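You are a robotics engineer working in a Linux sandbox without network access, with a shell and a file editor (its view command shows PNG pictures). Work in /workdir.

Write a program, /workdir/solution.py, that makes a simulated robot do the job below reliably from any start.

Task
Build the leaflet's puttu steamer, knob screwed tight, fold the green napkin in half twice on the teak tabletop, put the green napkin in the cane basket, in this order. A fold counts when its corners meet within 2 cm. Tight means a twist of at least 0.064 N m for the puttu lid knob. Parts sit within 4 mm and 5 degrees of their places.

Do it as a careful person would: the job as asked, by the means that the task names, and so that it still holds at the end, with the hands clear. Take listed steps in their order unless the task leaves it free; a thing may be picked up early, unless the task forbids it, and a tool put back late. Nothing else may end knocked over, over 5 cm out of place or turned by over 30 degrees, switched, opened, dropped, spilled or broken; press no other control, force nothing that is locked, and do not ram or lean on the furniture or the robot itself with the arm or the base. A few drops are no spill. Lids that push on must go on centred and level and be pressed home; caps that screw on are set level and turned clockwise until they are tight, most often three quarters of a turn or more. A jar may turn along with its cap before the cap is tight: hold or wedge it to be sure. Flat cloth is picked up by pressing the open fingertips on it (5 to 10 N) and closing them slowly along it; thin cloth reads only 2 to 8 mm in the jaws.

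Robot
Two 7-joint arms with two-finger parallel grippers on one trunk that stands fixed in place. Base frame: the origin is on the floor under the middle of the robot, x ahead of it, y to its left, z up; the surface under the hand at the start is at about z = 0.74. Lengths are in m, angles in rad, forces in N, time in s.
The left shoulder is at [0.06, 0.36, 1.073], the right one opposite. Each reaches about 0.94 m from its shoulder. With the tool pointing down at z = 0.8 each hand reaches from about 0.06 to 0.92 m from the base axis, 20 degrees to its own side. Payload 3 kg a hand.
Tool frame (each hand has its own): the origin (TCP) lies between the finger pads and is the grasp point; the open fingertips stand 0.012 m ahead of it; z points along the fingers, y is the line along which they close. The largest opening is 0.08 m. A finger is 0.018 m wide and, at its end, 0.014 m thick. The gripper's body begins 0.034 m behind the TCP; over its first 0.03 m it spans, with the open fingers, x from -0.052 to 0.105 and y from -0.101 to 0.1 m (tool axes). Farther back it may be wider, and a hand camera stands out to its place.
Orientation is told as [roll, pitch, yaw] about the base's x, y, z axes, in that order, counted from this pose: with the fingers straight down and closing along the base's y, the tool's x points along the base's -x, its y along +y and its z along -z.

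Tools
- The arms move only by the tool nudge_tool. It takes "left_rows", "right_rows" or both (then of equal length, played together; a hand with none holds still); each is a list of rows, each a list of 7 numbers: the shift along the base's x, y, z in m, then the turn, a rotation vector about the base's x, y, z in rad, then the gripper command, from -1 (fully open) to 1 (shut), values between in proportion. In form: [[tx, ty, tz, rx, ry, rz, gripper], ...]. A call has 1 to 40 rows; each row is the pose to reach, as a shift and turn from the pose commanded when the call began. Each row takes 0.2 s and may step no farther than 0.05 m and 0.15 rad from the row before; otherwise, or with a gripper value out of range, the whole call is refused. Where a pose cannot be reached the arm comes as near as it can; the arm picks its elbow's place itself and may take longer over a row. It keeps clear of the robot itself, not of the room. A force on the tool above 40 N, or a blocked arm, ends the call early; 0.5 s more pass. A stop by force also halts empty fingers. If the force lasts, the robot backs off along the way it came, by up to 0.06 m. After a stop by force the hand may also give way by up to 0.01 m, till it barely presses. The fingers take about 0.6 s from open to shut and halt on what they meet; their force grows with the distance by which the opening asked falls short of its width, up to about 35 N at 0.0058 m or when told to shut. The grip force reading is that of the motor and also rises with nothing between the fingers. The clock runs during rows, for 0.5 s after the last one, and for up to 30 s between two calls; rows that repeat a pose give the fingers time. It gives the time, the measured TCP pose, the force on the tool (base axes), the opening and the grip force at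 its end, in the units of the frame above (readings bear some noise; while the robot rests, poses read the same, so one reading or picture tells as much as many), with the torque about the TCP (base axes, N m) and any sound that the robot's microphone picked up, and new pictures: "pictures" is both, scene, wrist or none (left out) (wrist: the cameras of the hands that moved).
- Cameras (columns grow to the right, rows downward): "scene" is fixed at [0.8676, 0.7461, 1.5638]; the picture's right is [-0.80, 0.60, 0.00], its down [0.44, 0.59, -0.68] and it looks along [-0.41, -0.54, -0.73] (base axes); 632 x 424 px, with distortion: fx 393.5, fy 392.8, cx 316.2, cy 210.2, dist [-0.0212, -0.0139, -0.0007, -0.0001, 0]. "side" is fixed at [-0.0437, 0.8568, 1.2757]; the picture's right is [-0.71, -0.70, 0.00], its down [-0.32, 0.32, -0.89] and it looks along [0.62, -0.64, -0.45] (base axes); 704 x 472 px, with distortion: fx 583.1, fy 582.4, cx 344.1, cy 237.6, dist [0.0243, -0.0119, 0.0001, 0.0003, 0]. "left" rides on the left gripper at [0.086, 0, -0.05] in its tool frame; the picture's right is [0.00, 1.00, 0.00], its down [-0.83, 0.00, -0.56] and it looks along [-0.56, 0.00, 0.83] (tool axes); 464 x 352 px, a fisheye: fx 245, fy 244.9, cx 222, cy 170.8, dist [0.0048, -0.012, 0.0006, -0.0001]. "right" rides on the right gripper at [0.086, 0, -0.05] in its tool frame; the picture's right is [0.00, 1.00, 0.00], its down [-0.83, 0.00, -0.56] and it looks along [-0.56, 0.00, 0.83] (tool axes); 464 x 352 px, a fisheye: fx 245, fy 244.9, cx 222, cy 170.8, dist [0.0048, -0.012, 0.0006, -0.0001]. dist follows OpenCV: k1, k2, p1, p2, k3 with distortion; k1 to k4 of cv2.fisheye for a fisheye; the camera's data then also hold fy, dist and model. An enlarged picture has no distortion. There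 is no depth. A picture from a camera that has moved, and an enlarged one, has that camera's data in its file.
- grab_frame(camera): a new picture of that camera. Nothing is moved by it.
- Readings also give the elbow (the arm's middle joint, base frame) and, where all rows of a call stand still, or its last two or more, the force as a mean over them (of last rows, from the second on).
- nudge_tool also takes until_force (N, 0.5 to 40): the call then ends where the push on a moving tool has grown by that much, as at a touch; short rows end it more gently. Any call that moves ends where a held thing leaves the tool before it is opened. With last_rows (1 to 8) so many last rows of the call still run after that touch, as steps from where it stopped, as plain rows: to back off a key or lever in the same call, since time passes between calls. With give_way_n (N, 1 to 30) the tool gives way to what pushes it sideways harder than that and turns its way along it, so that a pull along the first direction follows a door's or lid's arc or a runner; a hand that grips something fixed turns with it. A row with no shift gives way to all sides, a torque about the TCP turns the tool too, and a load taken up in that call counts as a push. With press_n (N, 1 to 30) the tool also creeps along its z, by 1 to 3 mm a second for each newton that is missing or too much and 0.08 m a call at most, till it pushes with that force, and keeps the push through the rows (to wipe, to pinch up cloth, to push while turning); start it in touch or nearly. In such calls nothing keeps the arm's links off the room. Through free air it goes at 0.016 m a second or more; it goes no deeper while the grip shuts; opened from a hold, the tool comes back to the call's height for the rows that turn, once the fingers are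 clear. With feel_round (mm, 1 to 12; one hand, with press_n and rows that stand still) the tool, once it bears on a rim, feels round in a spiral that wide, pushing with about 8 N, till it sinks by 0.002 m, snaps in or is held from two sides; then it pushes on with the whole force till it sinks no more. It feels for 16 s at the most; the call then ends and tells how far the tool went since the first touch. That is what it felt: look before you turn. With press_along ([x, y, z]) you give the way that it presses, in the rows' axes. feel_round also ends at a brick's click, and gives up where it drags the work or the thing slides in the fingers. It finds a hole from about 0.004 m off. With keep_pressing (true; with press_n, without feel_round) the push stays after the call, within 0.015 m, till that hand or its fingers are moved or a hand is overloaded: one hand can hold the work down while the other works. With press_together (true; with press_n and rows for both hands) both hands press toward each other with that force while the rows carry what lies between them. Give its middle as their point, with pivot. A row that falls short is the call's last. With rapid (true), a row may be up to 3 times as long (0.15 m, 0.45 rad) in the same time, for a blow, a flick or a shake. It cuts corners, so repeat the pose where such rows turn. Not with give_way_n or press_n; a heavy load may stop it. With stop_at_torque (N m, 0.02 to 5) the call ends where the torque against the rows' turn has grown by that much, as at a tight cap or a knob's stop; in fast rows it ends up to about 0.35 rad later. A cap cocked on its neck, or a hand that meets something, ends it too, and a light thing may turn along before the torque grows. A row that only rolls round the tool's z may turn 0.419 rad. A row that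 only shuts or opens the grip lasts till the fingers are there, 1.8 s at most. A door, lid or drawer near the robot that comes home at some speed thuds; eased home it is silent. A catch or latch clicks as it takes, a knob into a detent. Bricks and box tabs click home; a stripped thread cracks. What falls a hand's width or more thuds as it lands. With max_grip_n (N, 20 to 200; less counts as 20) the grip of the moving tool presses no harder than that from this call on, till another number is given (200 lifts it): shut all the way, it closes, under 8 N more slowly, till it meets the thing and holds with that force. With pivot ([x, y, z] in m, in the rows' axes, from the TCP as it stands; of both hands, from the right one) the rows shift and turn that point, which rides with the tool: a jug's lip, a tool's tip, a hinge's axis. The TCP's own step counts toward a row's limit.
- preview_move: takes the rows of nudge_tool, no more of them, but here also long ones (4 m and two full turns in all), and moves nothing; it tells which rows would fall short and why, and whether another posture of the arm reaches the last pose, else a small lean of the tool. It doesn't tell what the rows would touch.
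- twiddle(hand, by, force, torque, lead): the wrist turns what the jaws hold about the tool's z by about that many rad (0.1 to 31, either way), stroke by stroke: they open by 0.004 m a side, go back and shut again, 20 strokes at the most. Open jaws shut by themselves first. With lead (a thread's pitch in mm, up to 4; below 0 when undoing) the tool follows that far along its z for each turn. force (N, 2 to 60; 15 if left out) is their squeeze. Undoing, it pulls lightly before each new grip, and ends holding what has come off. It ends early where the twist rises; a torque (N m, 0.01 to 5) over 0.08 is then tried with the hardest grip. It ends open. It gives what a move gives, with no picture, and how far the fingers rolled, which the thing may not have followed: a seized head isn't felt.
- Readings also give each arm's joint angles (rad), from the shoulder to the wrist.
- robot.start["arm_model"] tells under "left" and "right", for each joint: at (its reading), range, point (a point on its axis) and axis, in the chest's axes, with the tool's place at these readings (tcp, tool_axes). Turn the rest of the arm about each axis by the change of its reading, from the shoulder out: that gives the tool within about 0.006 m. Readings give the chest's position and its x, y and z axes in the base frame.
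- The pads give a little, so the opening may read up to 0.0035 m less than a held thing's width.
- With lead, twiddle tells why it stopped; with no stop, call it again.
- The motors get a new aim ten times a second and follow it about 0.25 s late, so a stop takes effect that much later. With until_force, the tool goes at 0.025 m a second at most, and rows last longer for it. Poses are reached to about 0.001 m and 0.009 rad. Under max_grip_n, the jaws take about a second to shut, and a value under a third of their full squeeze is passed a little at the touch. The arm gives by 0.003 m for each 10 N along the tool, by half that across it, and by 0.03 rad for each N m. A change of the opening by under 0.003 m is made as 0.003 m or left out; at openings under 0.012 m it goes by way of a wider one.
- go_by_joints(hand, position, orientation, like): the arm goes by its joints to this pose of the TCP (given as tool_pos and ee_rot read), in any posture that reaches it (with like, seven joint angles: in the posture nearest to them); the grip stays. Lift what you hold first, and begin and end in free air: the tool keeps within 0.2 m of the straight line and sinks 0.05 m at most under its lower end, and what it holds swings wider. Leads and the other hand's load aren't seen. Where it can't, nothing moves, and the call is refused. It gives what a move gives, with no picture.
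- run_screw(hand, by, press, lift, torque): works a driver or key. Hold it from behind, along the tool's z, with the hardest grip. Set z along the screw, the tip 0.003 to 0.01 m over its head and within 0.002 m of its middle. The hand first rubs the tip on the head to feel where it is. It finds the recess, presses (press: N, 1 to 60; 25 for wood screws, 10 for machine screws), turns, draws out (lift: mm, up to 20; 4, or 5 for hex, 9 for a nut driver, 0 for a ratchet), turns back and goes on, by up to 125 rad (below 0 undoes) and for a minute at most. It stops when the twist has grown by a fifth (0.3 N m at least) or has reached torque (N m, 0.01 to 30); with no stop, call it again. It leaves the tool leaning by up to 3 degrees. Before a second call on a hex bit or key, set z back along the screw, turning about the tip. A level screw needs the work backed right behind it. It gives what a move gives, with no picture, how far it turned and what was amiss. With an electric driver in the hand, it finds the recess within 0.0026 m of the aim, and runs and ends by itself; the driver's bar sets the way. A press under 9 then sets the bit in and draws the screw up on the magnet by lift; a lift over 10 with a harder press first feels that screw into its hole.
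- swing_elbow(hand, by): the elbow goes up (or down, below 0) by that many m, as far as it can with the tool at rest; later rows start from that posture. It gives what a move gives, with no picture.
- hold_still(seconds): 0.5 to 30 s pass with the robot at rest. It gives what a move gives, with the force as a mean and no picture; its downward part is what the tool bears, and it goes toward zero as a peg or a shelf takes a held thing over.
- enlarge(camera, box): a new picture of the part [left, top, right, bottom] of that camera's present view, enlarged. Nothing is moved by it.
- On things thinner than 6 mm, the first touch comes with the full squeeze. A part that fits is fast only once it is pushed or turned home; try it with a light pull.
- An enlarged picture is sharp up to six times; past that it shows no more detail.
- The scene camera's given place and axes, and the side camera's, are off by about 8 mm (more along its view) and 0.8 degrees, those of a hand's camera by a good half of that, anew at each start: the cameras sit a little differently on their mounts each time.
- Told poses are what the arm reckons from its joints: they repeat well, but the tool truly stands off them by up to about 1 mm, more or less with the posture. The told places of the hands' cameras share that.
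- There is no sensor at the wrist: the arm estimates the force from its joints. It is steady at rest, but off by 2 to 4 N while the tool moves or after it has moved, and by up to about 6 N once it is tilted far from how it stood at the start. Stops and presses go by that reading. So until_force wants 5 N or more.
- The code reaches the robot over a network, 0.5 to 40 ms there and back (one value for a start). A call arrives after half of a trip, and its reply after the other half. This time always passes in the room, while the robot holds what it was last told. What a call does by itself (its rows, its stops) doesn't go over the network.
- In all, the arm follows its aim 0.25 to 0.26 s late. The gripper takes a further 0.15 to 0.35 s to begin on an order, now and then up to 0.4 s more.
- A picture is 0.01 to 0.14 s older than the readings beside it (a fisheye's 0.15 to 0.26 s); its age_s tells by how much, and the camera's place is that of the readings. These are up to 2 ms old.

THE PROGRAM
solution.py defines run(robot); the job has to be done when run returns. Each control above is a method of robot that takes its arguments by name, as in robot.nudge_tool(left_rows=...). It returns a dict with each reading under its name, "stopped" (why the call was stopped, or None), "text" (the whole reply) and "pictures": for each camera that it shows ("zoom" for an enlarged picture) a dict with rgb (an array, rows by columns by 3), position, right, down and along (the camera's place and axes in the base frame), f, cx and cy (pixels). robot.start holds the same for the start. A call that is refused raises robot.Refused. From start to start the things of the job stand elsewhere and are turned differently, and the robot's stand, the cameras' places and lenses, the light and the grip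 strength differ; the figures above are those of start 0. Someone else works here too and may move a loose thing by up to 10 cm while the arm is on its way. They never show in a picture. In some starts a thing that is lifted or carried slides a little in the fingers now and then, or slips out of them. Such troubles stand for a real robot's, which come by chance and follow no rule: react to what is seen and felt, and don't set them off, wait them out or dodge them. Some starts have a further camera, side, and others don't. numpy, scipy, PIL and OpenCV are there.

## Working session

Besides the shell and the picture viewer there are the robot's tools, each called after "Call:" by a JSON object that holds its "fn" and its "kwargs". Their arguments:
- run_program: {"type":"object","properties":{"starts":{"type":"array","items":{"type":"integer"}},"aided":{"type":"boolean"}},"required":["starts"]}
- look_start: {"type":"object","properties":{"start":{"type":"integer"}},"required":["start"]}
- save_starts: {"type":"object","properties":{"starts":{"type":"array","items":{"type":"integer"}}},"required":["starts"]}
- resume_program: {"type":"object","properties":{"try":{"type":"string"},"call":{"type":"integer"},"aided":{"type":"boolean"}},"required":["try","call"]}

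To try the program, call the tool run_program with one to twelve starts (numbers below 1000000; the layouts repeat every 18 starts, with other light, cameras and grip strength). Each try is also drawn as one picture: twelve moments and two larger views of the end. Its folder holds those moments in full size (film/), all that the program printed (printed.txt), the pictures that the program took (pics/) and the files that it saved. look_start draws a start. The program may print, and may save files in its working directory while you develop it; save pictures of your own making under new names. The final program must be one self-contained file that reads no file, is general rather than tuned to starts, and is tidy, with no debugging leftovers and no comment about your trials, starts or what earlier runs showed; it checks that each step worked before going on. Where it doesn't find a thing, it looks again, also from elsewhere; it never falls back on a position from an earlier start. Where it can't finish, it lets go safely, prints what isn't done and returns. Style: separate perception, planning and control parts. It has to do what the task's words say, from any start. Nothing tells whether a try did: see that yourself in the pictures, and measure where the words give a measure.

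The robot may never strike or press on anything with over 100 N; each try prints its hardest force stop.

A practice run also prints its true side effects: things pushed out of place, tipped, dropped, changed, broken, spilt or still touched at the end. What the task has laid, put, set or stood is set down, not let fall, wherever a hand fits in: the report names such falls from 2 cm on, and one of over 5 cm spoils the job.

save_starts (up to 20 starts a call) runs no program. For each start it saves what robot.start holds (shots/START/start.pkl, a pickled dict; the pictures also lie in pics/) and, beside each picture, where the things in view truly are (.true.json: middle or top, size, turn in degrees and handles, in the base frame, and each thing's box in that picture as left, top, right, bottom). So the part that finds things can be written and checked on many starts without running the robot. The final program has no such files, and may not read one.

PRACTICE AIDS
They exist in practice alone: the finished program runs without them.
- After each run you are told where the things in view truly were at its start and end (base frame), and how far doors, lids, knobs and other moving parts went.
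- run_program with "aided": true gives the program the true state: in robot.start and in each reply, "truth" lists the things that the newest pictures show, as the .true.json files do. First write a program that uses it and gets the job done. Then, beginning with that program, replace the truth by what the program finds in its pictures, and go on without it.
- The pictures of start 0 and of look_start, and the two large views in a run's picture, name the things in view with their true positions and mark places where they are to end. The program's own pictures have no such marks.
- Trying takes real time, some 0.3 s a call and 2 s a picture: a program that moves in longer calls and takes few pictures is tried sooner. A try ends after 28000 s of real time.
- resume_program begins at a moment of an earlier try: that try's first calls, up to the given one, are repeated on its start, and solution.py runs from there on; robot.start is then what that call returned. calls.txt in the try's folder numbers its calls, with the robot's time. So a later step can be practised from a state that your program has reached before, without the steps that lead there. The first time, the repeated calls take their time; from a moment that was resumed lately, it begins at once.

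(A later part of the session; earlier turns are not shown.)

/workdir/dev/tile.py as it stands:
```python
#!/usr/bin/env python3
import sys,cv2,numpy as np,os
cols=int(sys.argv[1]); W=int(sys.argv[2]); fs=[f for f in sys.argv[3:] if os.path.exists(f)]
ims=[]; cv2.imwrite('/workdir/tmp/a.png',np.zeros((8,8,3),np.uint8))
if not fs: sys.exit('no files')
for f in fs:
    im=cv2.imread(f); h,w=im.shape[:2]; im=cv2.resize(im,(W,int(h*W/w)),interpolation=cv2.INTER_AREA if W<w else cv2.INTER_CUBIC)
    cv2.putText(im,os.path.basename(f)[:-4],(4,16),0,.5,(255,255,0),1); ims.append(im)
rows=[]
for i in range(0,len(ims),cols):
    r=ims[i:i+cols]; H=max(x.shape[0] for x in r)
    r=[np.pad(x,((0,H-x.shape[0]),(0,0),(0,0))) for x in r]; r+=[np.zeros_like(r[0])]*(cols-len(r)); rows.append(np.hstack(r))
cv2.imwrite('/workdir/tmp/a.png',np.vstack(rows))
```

```bash
cd /workdir; python3 dev/tile.py 6 300 runs/034_start1/n0[3-8]a.png runs/034_start3/n1[3-8]a.png runs/034_start6/n0[3-8]a.png runs/034_start0/n0[5-7]a.png runs/034_start0/n08b.png runs/034_start0/n09c.png runs/034_start0/n1*.png runs/034_start13/n0[3-7]?.png 2>&1 | tail -1; grep -v -e dist -e mount -e site -e ease runs/034_start0/log.txt | tail -22 | cut -c1-220;  grep -e pinch -e 'n0[4-7]. dist' runs/034_start13/log.txt | head -12 | cut -c1-220
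```

```text
n05a share 0.35 flat 0.00 call 103 t 263.7 real 973 rect [0.4595 0.1566]
 PLAN n05a n 2 span 0.300 flip False lean 0.0 end [ 0.677  -0.0466  0.74  ] ang -45 sweep -58 {'l': (0, -1), 'r': (1, 1)}
  pinch [0.0027, 0.0027] call 109
  taut 0.300 -> 0.338
n06a share 0.92 flat 0.08 call 121 t 309.2 real 1159 rect [0.3573 0.3538]
 PLAN n06a n 2 span 0.329 flip False lean 0.0 end [0.4275 0.0154 0.74  ] ang 180 sweep 45 {'r': (0, -1), 'l': (1, 1)}
  pinch [0.0019, 0.0032] call 127
  #130 t=342.8 nudge_tool stopped in row 8 (right hand): the force on the tool changed by as much as was asked; the commanded pose now lies on the row's line, as far along as the tool got
  taut 0.329 -> 0.329
n07a share 0.92 flat 0.74 call 139 t 360.3 real 1333 rect [0.3585 0.3445]
 PLAN n07a n 2 span 0.336 flip False lean 0.0 end [0.527  0.1098 0.74  ] ang 120 sweep -61 {'r': (0, -1), 'l': (1, -1)}
  pinch [0.0024, 0.0019] call 145
n08b share 0.48 flat 0.00 call 155 t 401.6 real 1434 rect [0.3628 0.1781]
 PLAN n08b n 2 span 0.142 flip True lean 0.0 end [0.5395 0.0784 0.74  ] ang 30 sweep -0 {'l': (0, -1), 'r': (1, 1)}
  pinch [0.0037, 0.0043] call 161
n09c share 0.26 flat 0.00 call 171 t 445.9 real 1593 rect [0.1883 0.1846]
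 PLAN n09c n 2 span 0.150 flip False lean 0.0 end [ 0.5513 -0.3199  0.745 ] ang -7 sweep -37 {'l': (0, -1), 'r': (1, 1)}
  pinch [0.0027, 0.0034] call 180
  #181 t=467.4 nudge_tool left hand out of reach, approached as far as the arm can: row 18 (row 18: the arm would meet the other arm; short by 0.005 m and 0.017 rad)
 FAILED a hand did not get to its place (out of reach)
CYCLE FAILED a hand did not get to its place (out of reach) ['File "solution.py", line 1793, in cycle', 'File "solution.py", line 1773, in carry_out', 'File "solution.py", line 1641, in carry_out', 'File "solution.py", l
end t 477.1 real 1732
  pinch [0.0016] call 35
  pinch [0.0019, 0.0041] call 52
  pinch [0.0046, 0.0019] call 70
n04a dist {'01': 316, '02': 479, '03': 332, '12': 349, '13': 471, '23': 347} [[0.799, 0.213, 0.752], [0.499, 0.311, 0.754], [0.378, -0.016, 0.741], [0.713, -0.108, 0.744]]
  pinch [0.0019, 0.0041] call 90
n05b dist {'01': 15, '02': 348, '03': 344, '12': 353, '13': 349, '23': 6} [[0.74, 0.009, 0.755], [0.745, 0.013, 0.741], [0.392, 0.011, 0.741], [0.396, 0.006, 0.741]]
  pinch [0.003, 0.0059] call 111
n06c dist {'01': 95, '02': 82, '03': 10, '12': 26, '13': 86, '23': 73} [[0.427, 0.005, 0.743], [0.382, 0.089, 0.741], [0.407, 0.084, 0.747], [0.422, 0.013, 0.747]]
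  pinch [0.0016, 0.0049] call 132
n07d dist {'01': 195, '02': 190, '03': 17, '12': 39, '13': 181, '23': 174} [[0.396, -0.319, 0.75], [0.417, -0.125, 0.748], [0.378, -0.13, 0.75], [0.388, -0.304, 0.75]]
  pinch [0.0046] call 153
  pinch [0.0027] call 170
```

View /workdir/tmp/a.png

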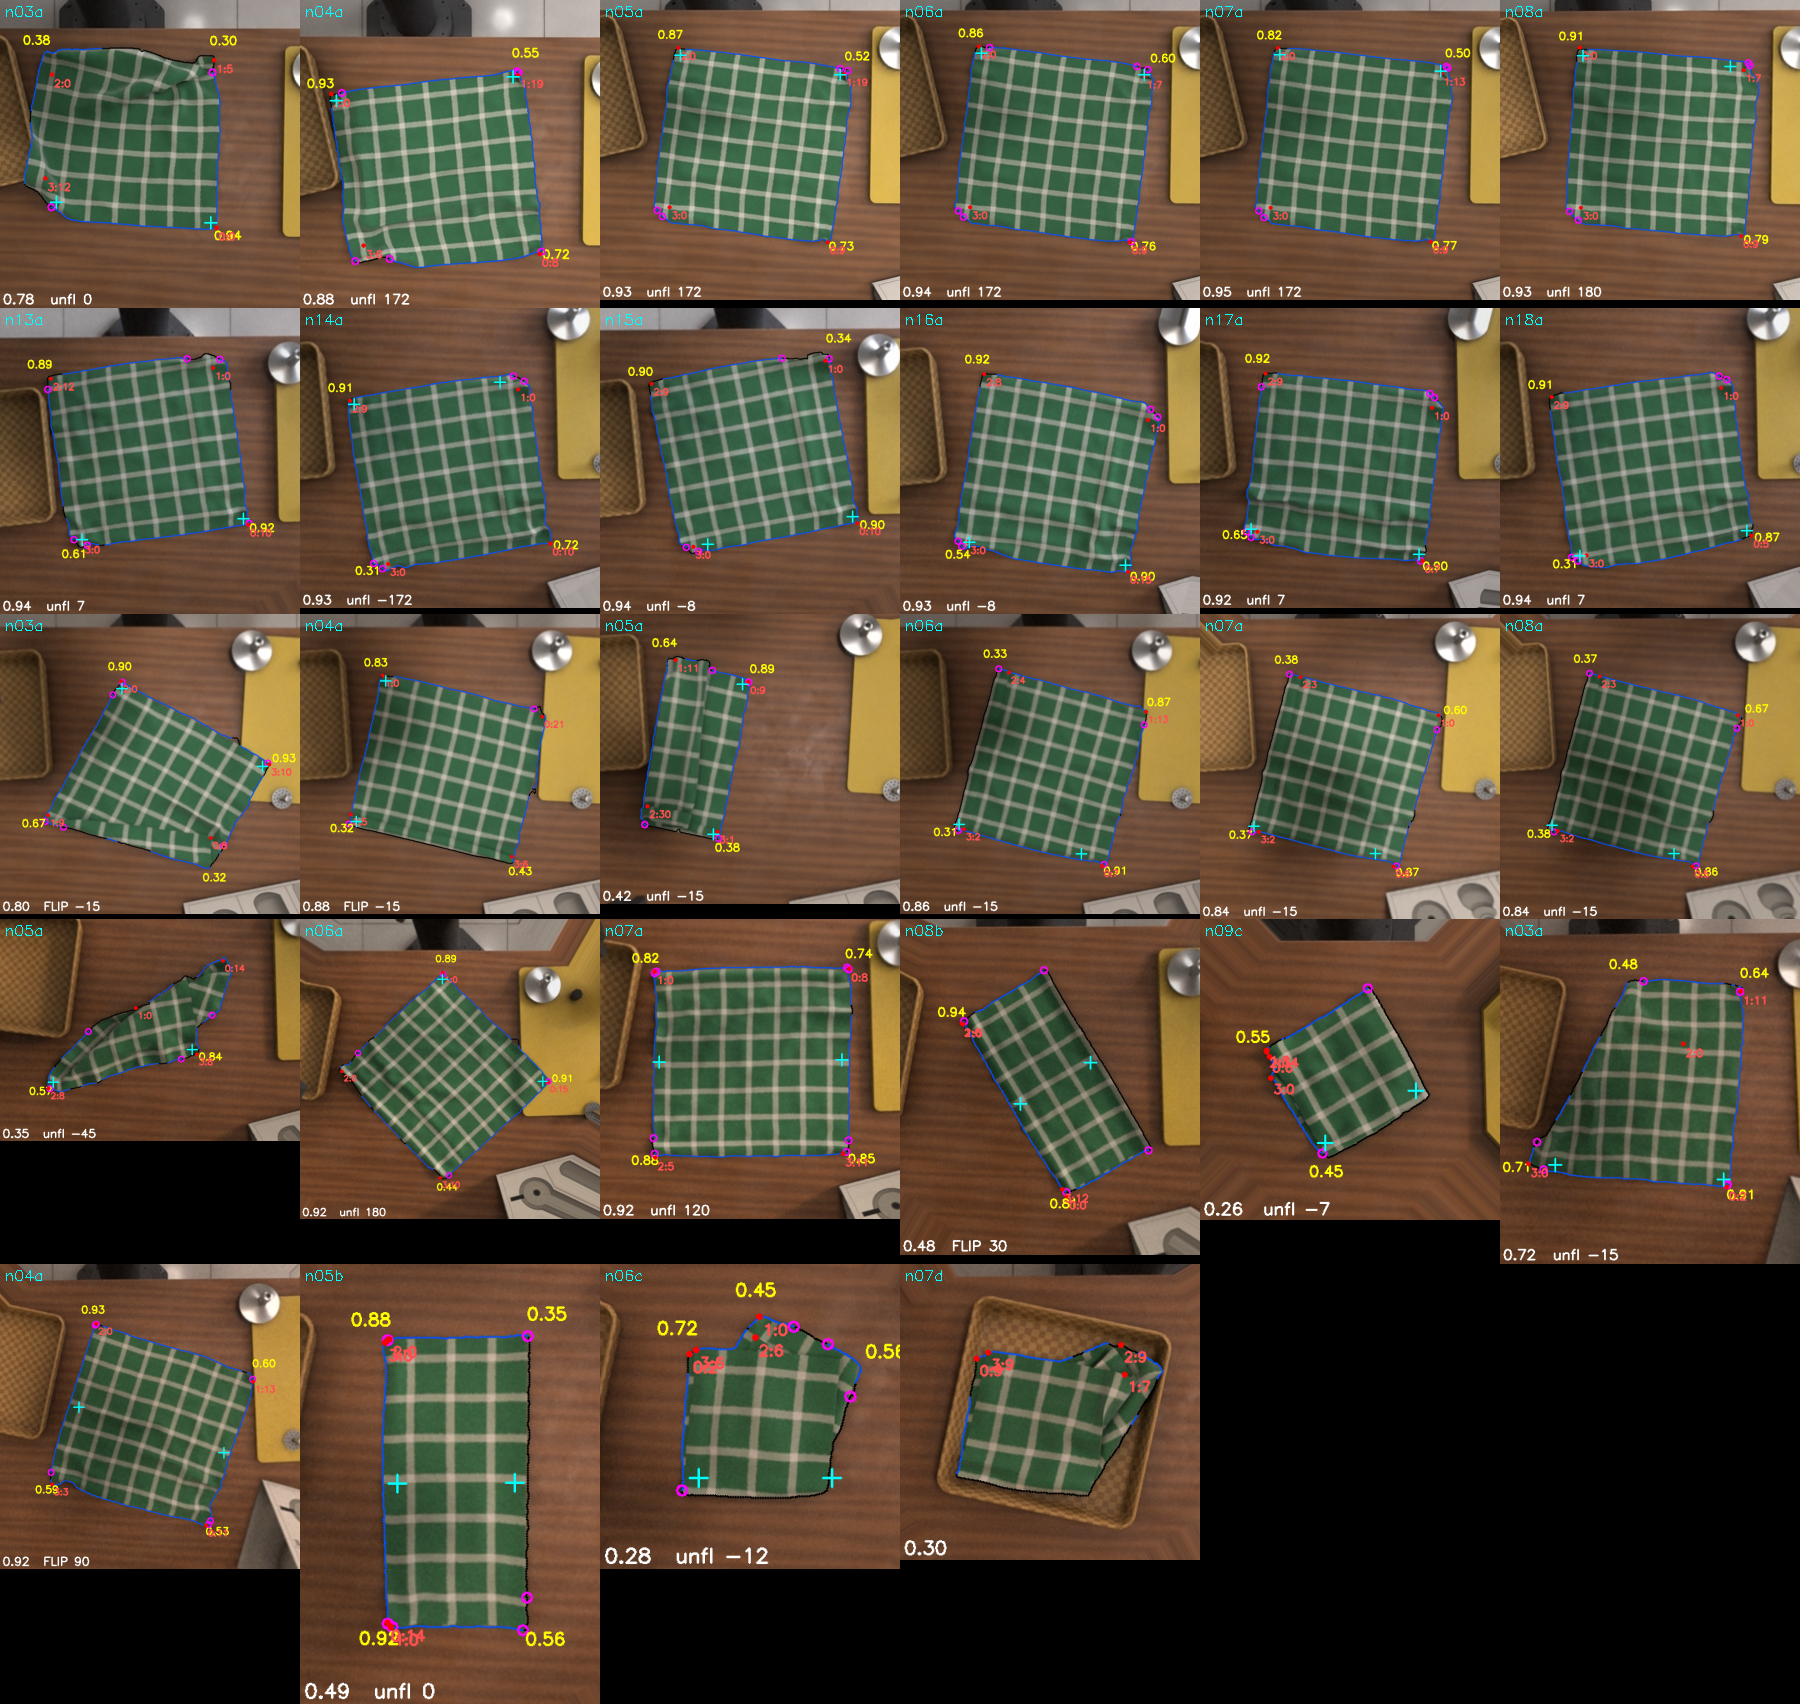

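```bash
cd /workdir; ls; wc -l src/*.py dev/*.py tmp/*.py
```

```text
__pycache__
dev
pics
runs
shots
solution.py
src
start0
tmp
   126 src/00_geometry.py
   120 src/10_camera.py
   145 src/20_shapes.py
    88 src/22_fit.py
   197 src/24_room.py
   139 src/30_napkin.py
    57 src/40_kinematics.py
   178 src/42_clearance.py
    23 src/44_grasps.py
   324 src/46_lays.py
   105 src/60_rig.py
    51 src/62_pilot.py
   119 src/66_cloth.py
   102 dev/base.py
    70 dev/dbg.py
    25 dev/fake.py
    21 dev/lib.py
    13 dev/nap_draw.py
     9 dev/plaid.py
    24 dev/prof.py
     7 dev/saved.py
    12 dev/seq.py
     6 dev/sub.py
    14 dev/sum.py
    13 dev/t_cal.py
    11 dev/t_col.py
    22 dev/t_lay.py
    16 dev/t_lays.py
    14 dev/t_leaf.py
    10 dev/t_nap.py
    17 dev/t_plan.py
    15 dev/t_room.py
    12 dev/t_wall.py
    13 dev/tile.py
    51 tmp/c_common.py
    10 tmp/dry.py
    12 tmp/e.py
    26 tmp/e1.py
    16 tmp/e2.py
    65 tmp/e_asm.py
     7 tmp/e_cloth.py
    36 tmp/e_fold.py
     1 tmp/saved.py
  2342 total
```

```bash
cd /workdir; cat src/00_geometry.py src/10_camera.py src/30_napkin.py
```

```text
"""Build the puttu steamer, fold the green napkin twice and lay it in the cane basket.

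The file has three parts: perception (pictures to places), planning (places to
hand poses) and control (hand poses to robot calls, each step checked).
"""
import functools
import itertools
import re
from dataclasses import dataclass, field, replace

import cv2
import numpy as np
from scipy import ndimage, signal
from scipy.spatial import cKDTree
from scipy.spatial.transform import Rotation

HANDS = ("left", "right")
UP = np.array([0.0, 0.0, 1.0])
FINGERS_DOWN = np.diag([-1.0, 1.0, -1.0])
FULL_OPENING = 0.08
FINGERTIP = 0.012


class StepFailed(Exception):
    """A step could not be carried out or did not pass its check."""


def other(hand):
    return "right" if hand == "left" else "left"


def vec(*values):
    return np.array(values, dtype=float)


def norm(v):
    return np.linalg.norm(v, axis=-1)


def unit(v):
    v = np.asarray(v, dtype=float)
    return v / np.maximum(norm(v), 1e-12)[..., None]


def level(v):
    """The horizontal part of a vector."""
    return vec(v[0], v[1], 0.0)


def at_height(p, z):
    return vec(p[0], p[1], z)


def heading(v):
    return float(np.arctan2(v[1], v[0]))


def toward(angle):
    return vec(np.cos(angle), np.sin(angle), 0.0)


def wrap(angle):
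    return (angle + np.pi) % (2 * np.pi) - np.pi


def angle_between(a, b):
    return float(np.arccos(np.clip(unit(a) @ unit(b), -1.0, 1.0)))


def frame(origin, angle):
    """The level pose whose x axis has the given heading."""
    return Pose(origin, turn(UP * angle))


def turn(rotation_vector):
    return Rotation.from_rotvec(rotation_vector).as_matrix()


def turn_vector(matrix):
    return Rotation.from_matrix(matrix).as_rotvec()


def turn_onto(a, b):
    """The smallest rotation that takes direction a to direction b."""
    axis = np.cross(a, b)
    if norm(axis) < 1e-9:
        axis = np.cross(a, vec(0.6, 0.48, 0.64))
    return turn(unit(axis) * angle_between(a, b))


def pointing_down(yaw=0.0, lean=(0.0, 0.0)):
    """Tool axes with the fingers down, turned by yaw; the fingertips swing toward lean (rad)."""
    return turn(vec(lean[1], -lean[0], 0.0)) @ turn(UP * yaw) @ FINGERS_DOWN


@dataclass(frozen=True)
class Pose:
    p: np.ndarray
    R: np.ndarray

    def __matmul__(self, local):
        if isinstance(local, Pose):
            return Pose(self.p + self.R @ local.p, self.R @ local.R)
        return self.p + np.asarray(local) @ self.R.T

    def inverse(self):
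        return Pose(-self.R.T @ self.p, self.R.T)

    def shifted(self, shift):
        return Pose(self.p + shift, self.R)

    def raised(self, height):
        return self.shifted(UP * height)

    def nudged(self, change):
        """Shifted by change[:3] and turned about its own origin by change[3:]."""
        return Pose(self.p + change[:3], turn(change[3:]) @ self.R)

    def blend(self, goal, share):
        return self.nudged(share * np.r_[goal.p - self.p, turn_vector(goal.R @ self.R.T)])

    @property
    def axis(self):
        return self.R[:, 2]


# ---------------------------------------------------------------------------
# Perception: cameras
# ---------------------------------------------------------------------------

BRIGHTNESS, WARMTH, YELLOWNESS = range(3)
TEAK = vec(0.0, 0.76, -0.02)
LEAST_WARMTH = 0.45


@dataclass
class Mount:
    """What is known of a hand camera: its shift and turn off the told place, in its own axes, and its colour cast."""
    error: np.ndarray = field(default_factory=lambda: np.zeros(6))
    cast: np.ndarray = field(default_factory=lambda: np.zeros(3))


class View:
    """One picture with its camera; `tool` is the pose of the hand that carries the camera."""

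    def __init__(self, picture, tool, opening, mount):
        self.rgb = picture["rgb"]
        self.size = np.array(self.rgb.shape[1::-1])
        self.focal = vec(picture["f"], picture.get("fy", picture["f"]))
        self.centre = vec(picture["cx"], picture["cy"])
        self.fisheye = picture["dist"] if picture.get("model") == "fisheye" else None
        axes = np.array([picture["right"], picture["down"], picture["along"]]).T
        self.told = Pose(np.array(picture["position"]), Rotation.from_matrix(axes).as_matrix())
        self.tool, self.opening, self.mount = tool, opening, mount

    def camera(self, error=None):
        error = self.mount.error if error is None else error
        return self.told @ Pose(error[:3], turn(error[3:]))

    def project(self, points, error=None):
        camera = self.camera(error)
        local = (np.asarray(points) - camera.p) @ camera.R
        flat = local[..., :2] / np.maximum(local[..., 2:], 1e-3)
        if self.fisheye is not None:
            radius = norm(flat)[..., None] + 1e-12
            angle = np.arctan(radius)
            flat = flat / radius * angle * np.polyval([*self.fisheye[::-1], 1.0], angle ** 2)
        return self.centre + self.focal * flat

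    def pixels_per_metre(self, points):
        return self.focal[0] / norm(points - self.told.p)

    def raw_colours(self):
        red, green, blue = cv2.split(np.log(cv2.GaussianBlur(self.rgb.astype(np.float32), (0, 0), 0.8) + 4))
        return cv2.merge([green, red - blue, 2 * green - red - blue])

    @property
    def colours(self):
        """Brightness, warmth and yellowness of each pixel, on a logarithmic scale."""
        return self.raw_colours - self.mount.cast.astype(np.float32)

    def hidden(self):
        """A mask of the border and of what the gripper hides."""
        mask = np.pad(np.zeros(self.size[::-1] - 4, np.uint8), 2, constant_values=255)
        hiding = [*hand_boxes(self.opening)[:4] + [[-0.0015], [0.0015]], [(-0.03, -0.102, -0.07), (0.028, 0.102, -0.034)]]
        for box in hiding:
            corners = self.tool @ np.array(list(itertools.product(*np.transpose(box))))
            cv2.fillConvexPoly(mask, cv2.convexHull(self.project(corners).clip(-9999, 9999).astype(np.int32)), 255)
        return mask | cv2.morphologyEx((self.rgb.max(axis=2) == 0).astype(np.uint8), cv2.MORPH_OPEN, np.ones((9, 9), np.uint8))

    def sees(self, pixels):
        return sample(self.hidden, pixels) == 0


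def sample(image, pixels):
    """The image's values at the pixels, interpolated."""
    flat = np.asarray(pixels, dtype=np.float32).reshape(-1, 2).clip(-9999, 9999)
    padded = np.pad(flat, ((0, 1024 - len(flat) % 1024), (0, 0))).reshape(-1, 1024, 2)
    values = cv2.remap(image, padded, None, cv2.INTER_LINEAR, borderMode=cv2.BORDER_REPLICATE)
    return values.reshape(-1, *image.shape[2:])[:len(flat)].reshape(*pixels.shape[:-1], *image.shape[2:])


class Plan:
    """A picture laid on a level plane and seen from above; rows run along x, columns along y."""

    def __init__(self, view, low, high, height, step=0.001):
        self.low, self.step, self.height = np.array(low[:2]), step, height
        x, y = np.meshgrid(np.arange(low[0], high[0], step), np.arange(low[1], high[1], step), indexing="ij")
        self.grid = np.dstack([x, y, np.full_like(x, height)])
        pixels = view.project(self.grid)
        self.seen = view.sees(pixels)
        self.brightness, self.warmth, self.yellowness = cv2.split(sample(view.colours, pixels))

    def points(self, cells):
        """The places of cells given as (column, row)."""
        cells = np.reshape(cells, (-1, 2))
        return np.c_[self.low + cells[:, ::-1] * self.step, np.full(len(cells), self.height)]

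    def cells(self, points):
        return ((points[..., :2] - self.low) / self.step)[..., ::-1]

    def at(self, image, points):
        return ndimage.map_coordinates(image, np.moveaxis(self.cells(points)[..., ::-1], -1, 0), order=0)

    def morph(self, mask, operation, diameter):
        disc = cv2.getStructuringElement(cv2.MORPH_ELLIPSE, (int(diameter / self.step) | 1,) * 2)
        return cv2.morphologyEx(mask.astype(np.uint8), operation, disc) > 0

    def outline(self, mask):
        return self.points(max(cv2.findContours(mask.astype(np.uint8), cv2.RETR_EXTERNAL, cv2.CHAIN_APPROX_NONE)[0], key=len))


def largest_patch(mask):
    labels, _ = ndimage.label(mask)
    return ndimage.binary_fill_holes(labels == 1 + np.argmax(np.bincount(labels.ravel(), minlength=2)[1:]))


def bounding_rectangle(points):
    """The pose (x along the longer side, away from the robot) and the sides of the least rectangle round level points."""
    middle, sides, degrees = cv2.minAreaRect((1000 * points[:, :2]).astype(np.float32))
    yaw = np.radians(degrees + 90 * (sides[0] < sides[1]))
    return Pose(at_height(np.array(middle) / 1000, points[0, 2]), turn(UP * wrap(2 * yaw) / 2)), np.sort(sides)[::-1] / 1000


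# ---------------------------------------------------------------------------
# Perception: the napkin
# ---------------------------------------------------------------------------

NAPKIN_SIDE = 0.36
PLAID_STRIPE, PLAID_MARGINS = 0.011, (0.025, 0.035)
OUTLINE_STEP = 0.002


@dataclass(frozen=True, eq=False)
class Tip:
    """A point of the outline that sticks out, the two edges that leave it, and how much it looks like a corner."""
    index: int
    p: np.ndarray
    edges: np.ndarray
    likeness: float

    @property
    def inward(self):
        return unit(self.edges.sum(axis=0))


def is_green(plan):
    return plan.morph(plan.seen & (plan.yellowness > 0.35) & (plan.warmth < 0.3), cv2.MORPH_OPEN, 0.003)


def napkin_patch(plan):
    body = largest_patch(plan.morph(is_green(plan), cv2.MORPH_CLOSE, 0.021))
    if body.sum() * plan.step ** 2 < 0.004:
        raise StepFailed("the napkin is not in sight")
    return body


def evenly_spaced(loop, spacing):
    loop = ndimage.gaussian_filter1d(loop, 1.0, axis=0, mode="wrap")
    loop = np.r_[loop, loop[:1]]
    along = np.r_[0, np.cumsum(norm(np.diff(loop, axis=0)))]
    return np.stack([np.interp(np.arange(0, along[-1], spacing), along, values) for values in loop.T], axis=1)


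class Napkin:
    """The napkin as it lies; its outline runs anticlockwise."""

    def __init__(self, plan, front):
        self.plan = plan
        body = napkin_patch(plan)
        cloth = plan.seen & (plan.warmth < LEAST_WARMTH) & plan.morph(body, cv2.MORPH_DILATE, 0.025) & (body | (plan.grid[..., 0] > front + 0.004))
        self.mask = largest_patch(plan.morph(cloth, cv2.MORPH_OPEN, 0.003) | body)
        self.share = self.mask.sum() * plan.step ** 2 / NAPKIN_SIDE ** 2
        self.whole = not (plan.morph(self.mask, cv2.MORPH_DILATE, 0.007) & ~np.pad(plan.seen[1:-1, 1:-1], 1)).any()
        self.stripes = np.clip(1.25 - 1.5 * plan.yellowness / np.percentile(plan.yellowness[body], 65), 0, 1) * self.mask
        self.outline = evenly_spaced(plan.outline(self.mask), OUTLINE_STEP)
        self.middle = plan.grid[self.mask].mean(axis=0)
        self.tangents = unit(np.roll(self.outline, -6, axis=0) - np.roll(self.outline, 6, axis=0))

    def run(self, index, steps):
        return np.take(self.outline, index + np.asarray(steps), axis=0, mode="wrap")

    def tips(self):
        ahead, behind = np.roll(self.outline, -12, axis=0) - self.outline, np.roll(self.outline, 12, axis=0) - self.outline
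        sharpness = np.where(np.cross(ahead, behind)[:, 2] > 0, (unit(ahead) * unit(behind)).sum(axis=1), -1)
        peaks = (sharpness > -0.85) & (sharpness == ndimage.maximum_filter1d(sharpness, 17, mode="wrap"))
        return [self.tip_at(i) for i in np.flatnonzero(peaks)]

    def tip_at(self, index):
        runs = [self.run(index, way * np.arange(3, 24)) for way in (1, -1)]
        edges = np.array([unit(run[-8:].mean(axis=0) - run[:8].mean(axis=0)) for run in runs])
        first, second = (run.mean(axis=0) for run in runs)
        meeting = first + edges[0] * np.linalg.lstsq(edges.T, second - first, rcond=None)[0][0]
        point = meeting if norm(meeting - self.outline[index]) < 0.006 else self.outline[index]
        return Tip(index, point, edges, self.corner_likeness(point, edges))

    def corner_likeness(self, point, edges):
        """How well the plaid at a tip matches that of a corner which lies flat (1 at best)."""
        u, v = np.meshgrid(*[np.arange(0.003, 0.056, 0.002)] * 2)
        patch = point + u[..., None] * edges[0] + v[..., None] * edges[1]
        stripes, inside = self.plan.at(self.stripes, patch), self.plan.at(self.mask, patch)
        best = 0.0
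        for first, second in itertools.product(np.arange(0.021, 0.039, 0.002), repeat=2):
            pattern = np.maximum(np.abs(u - first) < PLAID_STRIPE / 2, np.abs(v - second) < PLAID_STRIPE / 2)
            best = max(best, np.corrcoef(pattern.ravel(), stripes.ravel() + 1e-9 * u.ravel())[0, 1])
        return best * inside.mean() * np.clip(2 - 2 * abs(edges[0] @ edges[1]) / 0.8, 0, 1)

    def hem_likeness(self):
        """For each point of the outline, how clearly a stripe runs along it as it does along a hem (1 at best)."""
        depths = np.arange(0.006, 0.056, 0.002)
        across = self.plan.at(self.stripes, self.outline[:, None] + depths[:, None] * np.cross(UP, self.tangents)[:, None])
        across = ndimage.median_filter(across, size=(17, 1), mode="wrap")
        return np.max([across[:, np.abs(depths - margin) < 0.0035].mean(axis=1) - 2 * across[:, np.abs(depths - margin) > 0.009].mean(axis=1)
                       for margin in np.arange(0.021, 0.039, 0.002)], axis=0)

    def hem_length(self, tip, way):
        """How many steps the outline goes on as a hem from a corner, anticlockwise (way 1) or clockwise (-1)."""
        steps = np.arange(20, int(NAPKIN_SIDE / OUTLINE_STEP))
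        likeness = np.take(self.hem_likeness, tip.index + way * steps, mode="wrap")
        bend = np.take(self.tangents, tip.index + way * steps, axis=0, mode="wrap") @ (way * tip.edges[(1 - way) // 2])
        return steps[np.argmax(np.cumsum(np.where(np.minimum.accumulate(bend) > 0.5, np.where(likeness > 0.3, 1, -1.5), -9)))]

    def hem_share(self, first, last):
        """The share of the outline, anticlockwise from one tip to another, that looks like a straight hem."""
        steps = (last.index - first.index) % len(self.outline)
        if steps * OUTLINE_STEP > 1.2 * norm(last.p - first.p):
            return 0.0
        return float(np.mean(np.take(self.hem_likeness, first.index + np.arange(steps), mode="wrap") > 0.3))

    def corner_tips(self):
        """The four tips, anticlockwise, that span the most of the napkin."""
        return max(itertools.combinations(self.tips, 4), default=(),
                   key=lambda tips: np.cross(tips[2].p - tips[0].p, tips[3].p - tips[1].p)[2] + 0.004 * sum(tip.likeness for tip in tips))

    @property
    def corners(self):
        return np.array([tip.p for tip in self.corner_tips])

    @property
    def flatness(self):
        """How like a flat corner the worst of the four is; 0 unless the napkin lies spread out as a square."""
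        if not self.corner_tips:
            return 0.0
        sides, diagonals = (norm(self.corners - np.roll(self.corners, k, axis=0)) / NAPKIN_SIDE for k in (1, 2))
        square = self.share > 0.87 and sides.min() > 0.88 and sides.max() < 1.04 and diagonals.min() > 1.27
        return square * min(tip.likeness for tip in self.corner_tips)

    def middle_between(self, first, last):
        """The middle of the full-length edge from first to last (anticlockwise), going by the stripes where all are seen."""
        length, along = norm(last - first), unit(last - first)
        places = np.arange(0, length, 0.001)
        band = first + places[:, None, None] * along + np.arange(0.006, 0.04, 0.002)[:, None] * np.cross(UP, along)
        profile = ndimage.gaussian_filter1d(np.percentile(self.plan.at(self.stripes, band), 30, axis=1), 3)
        stripes = places[signal.find_peaks(profile, height=0.4, distance=25)[0]]
        if len(stripes) != 7:
            return (first + last) / 2
        lead = np.clip((stripes[0] - (length - stripes[-1])) / 2, -0.005, 0.005)
        return first + along * (stripes[3] - lead)
```

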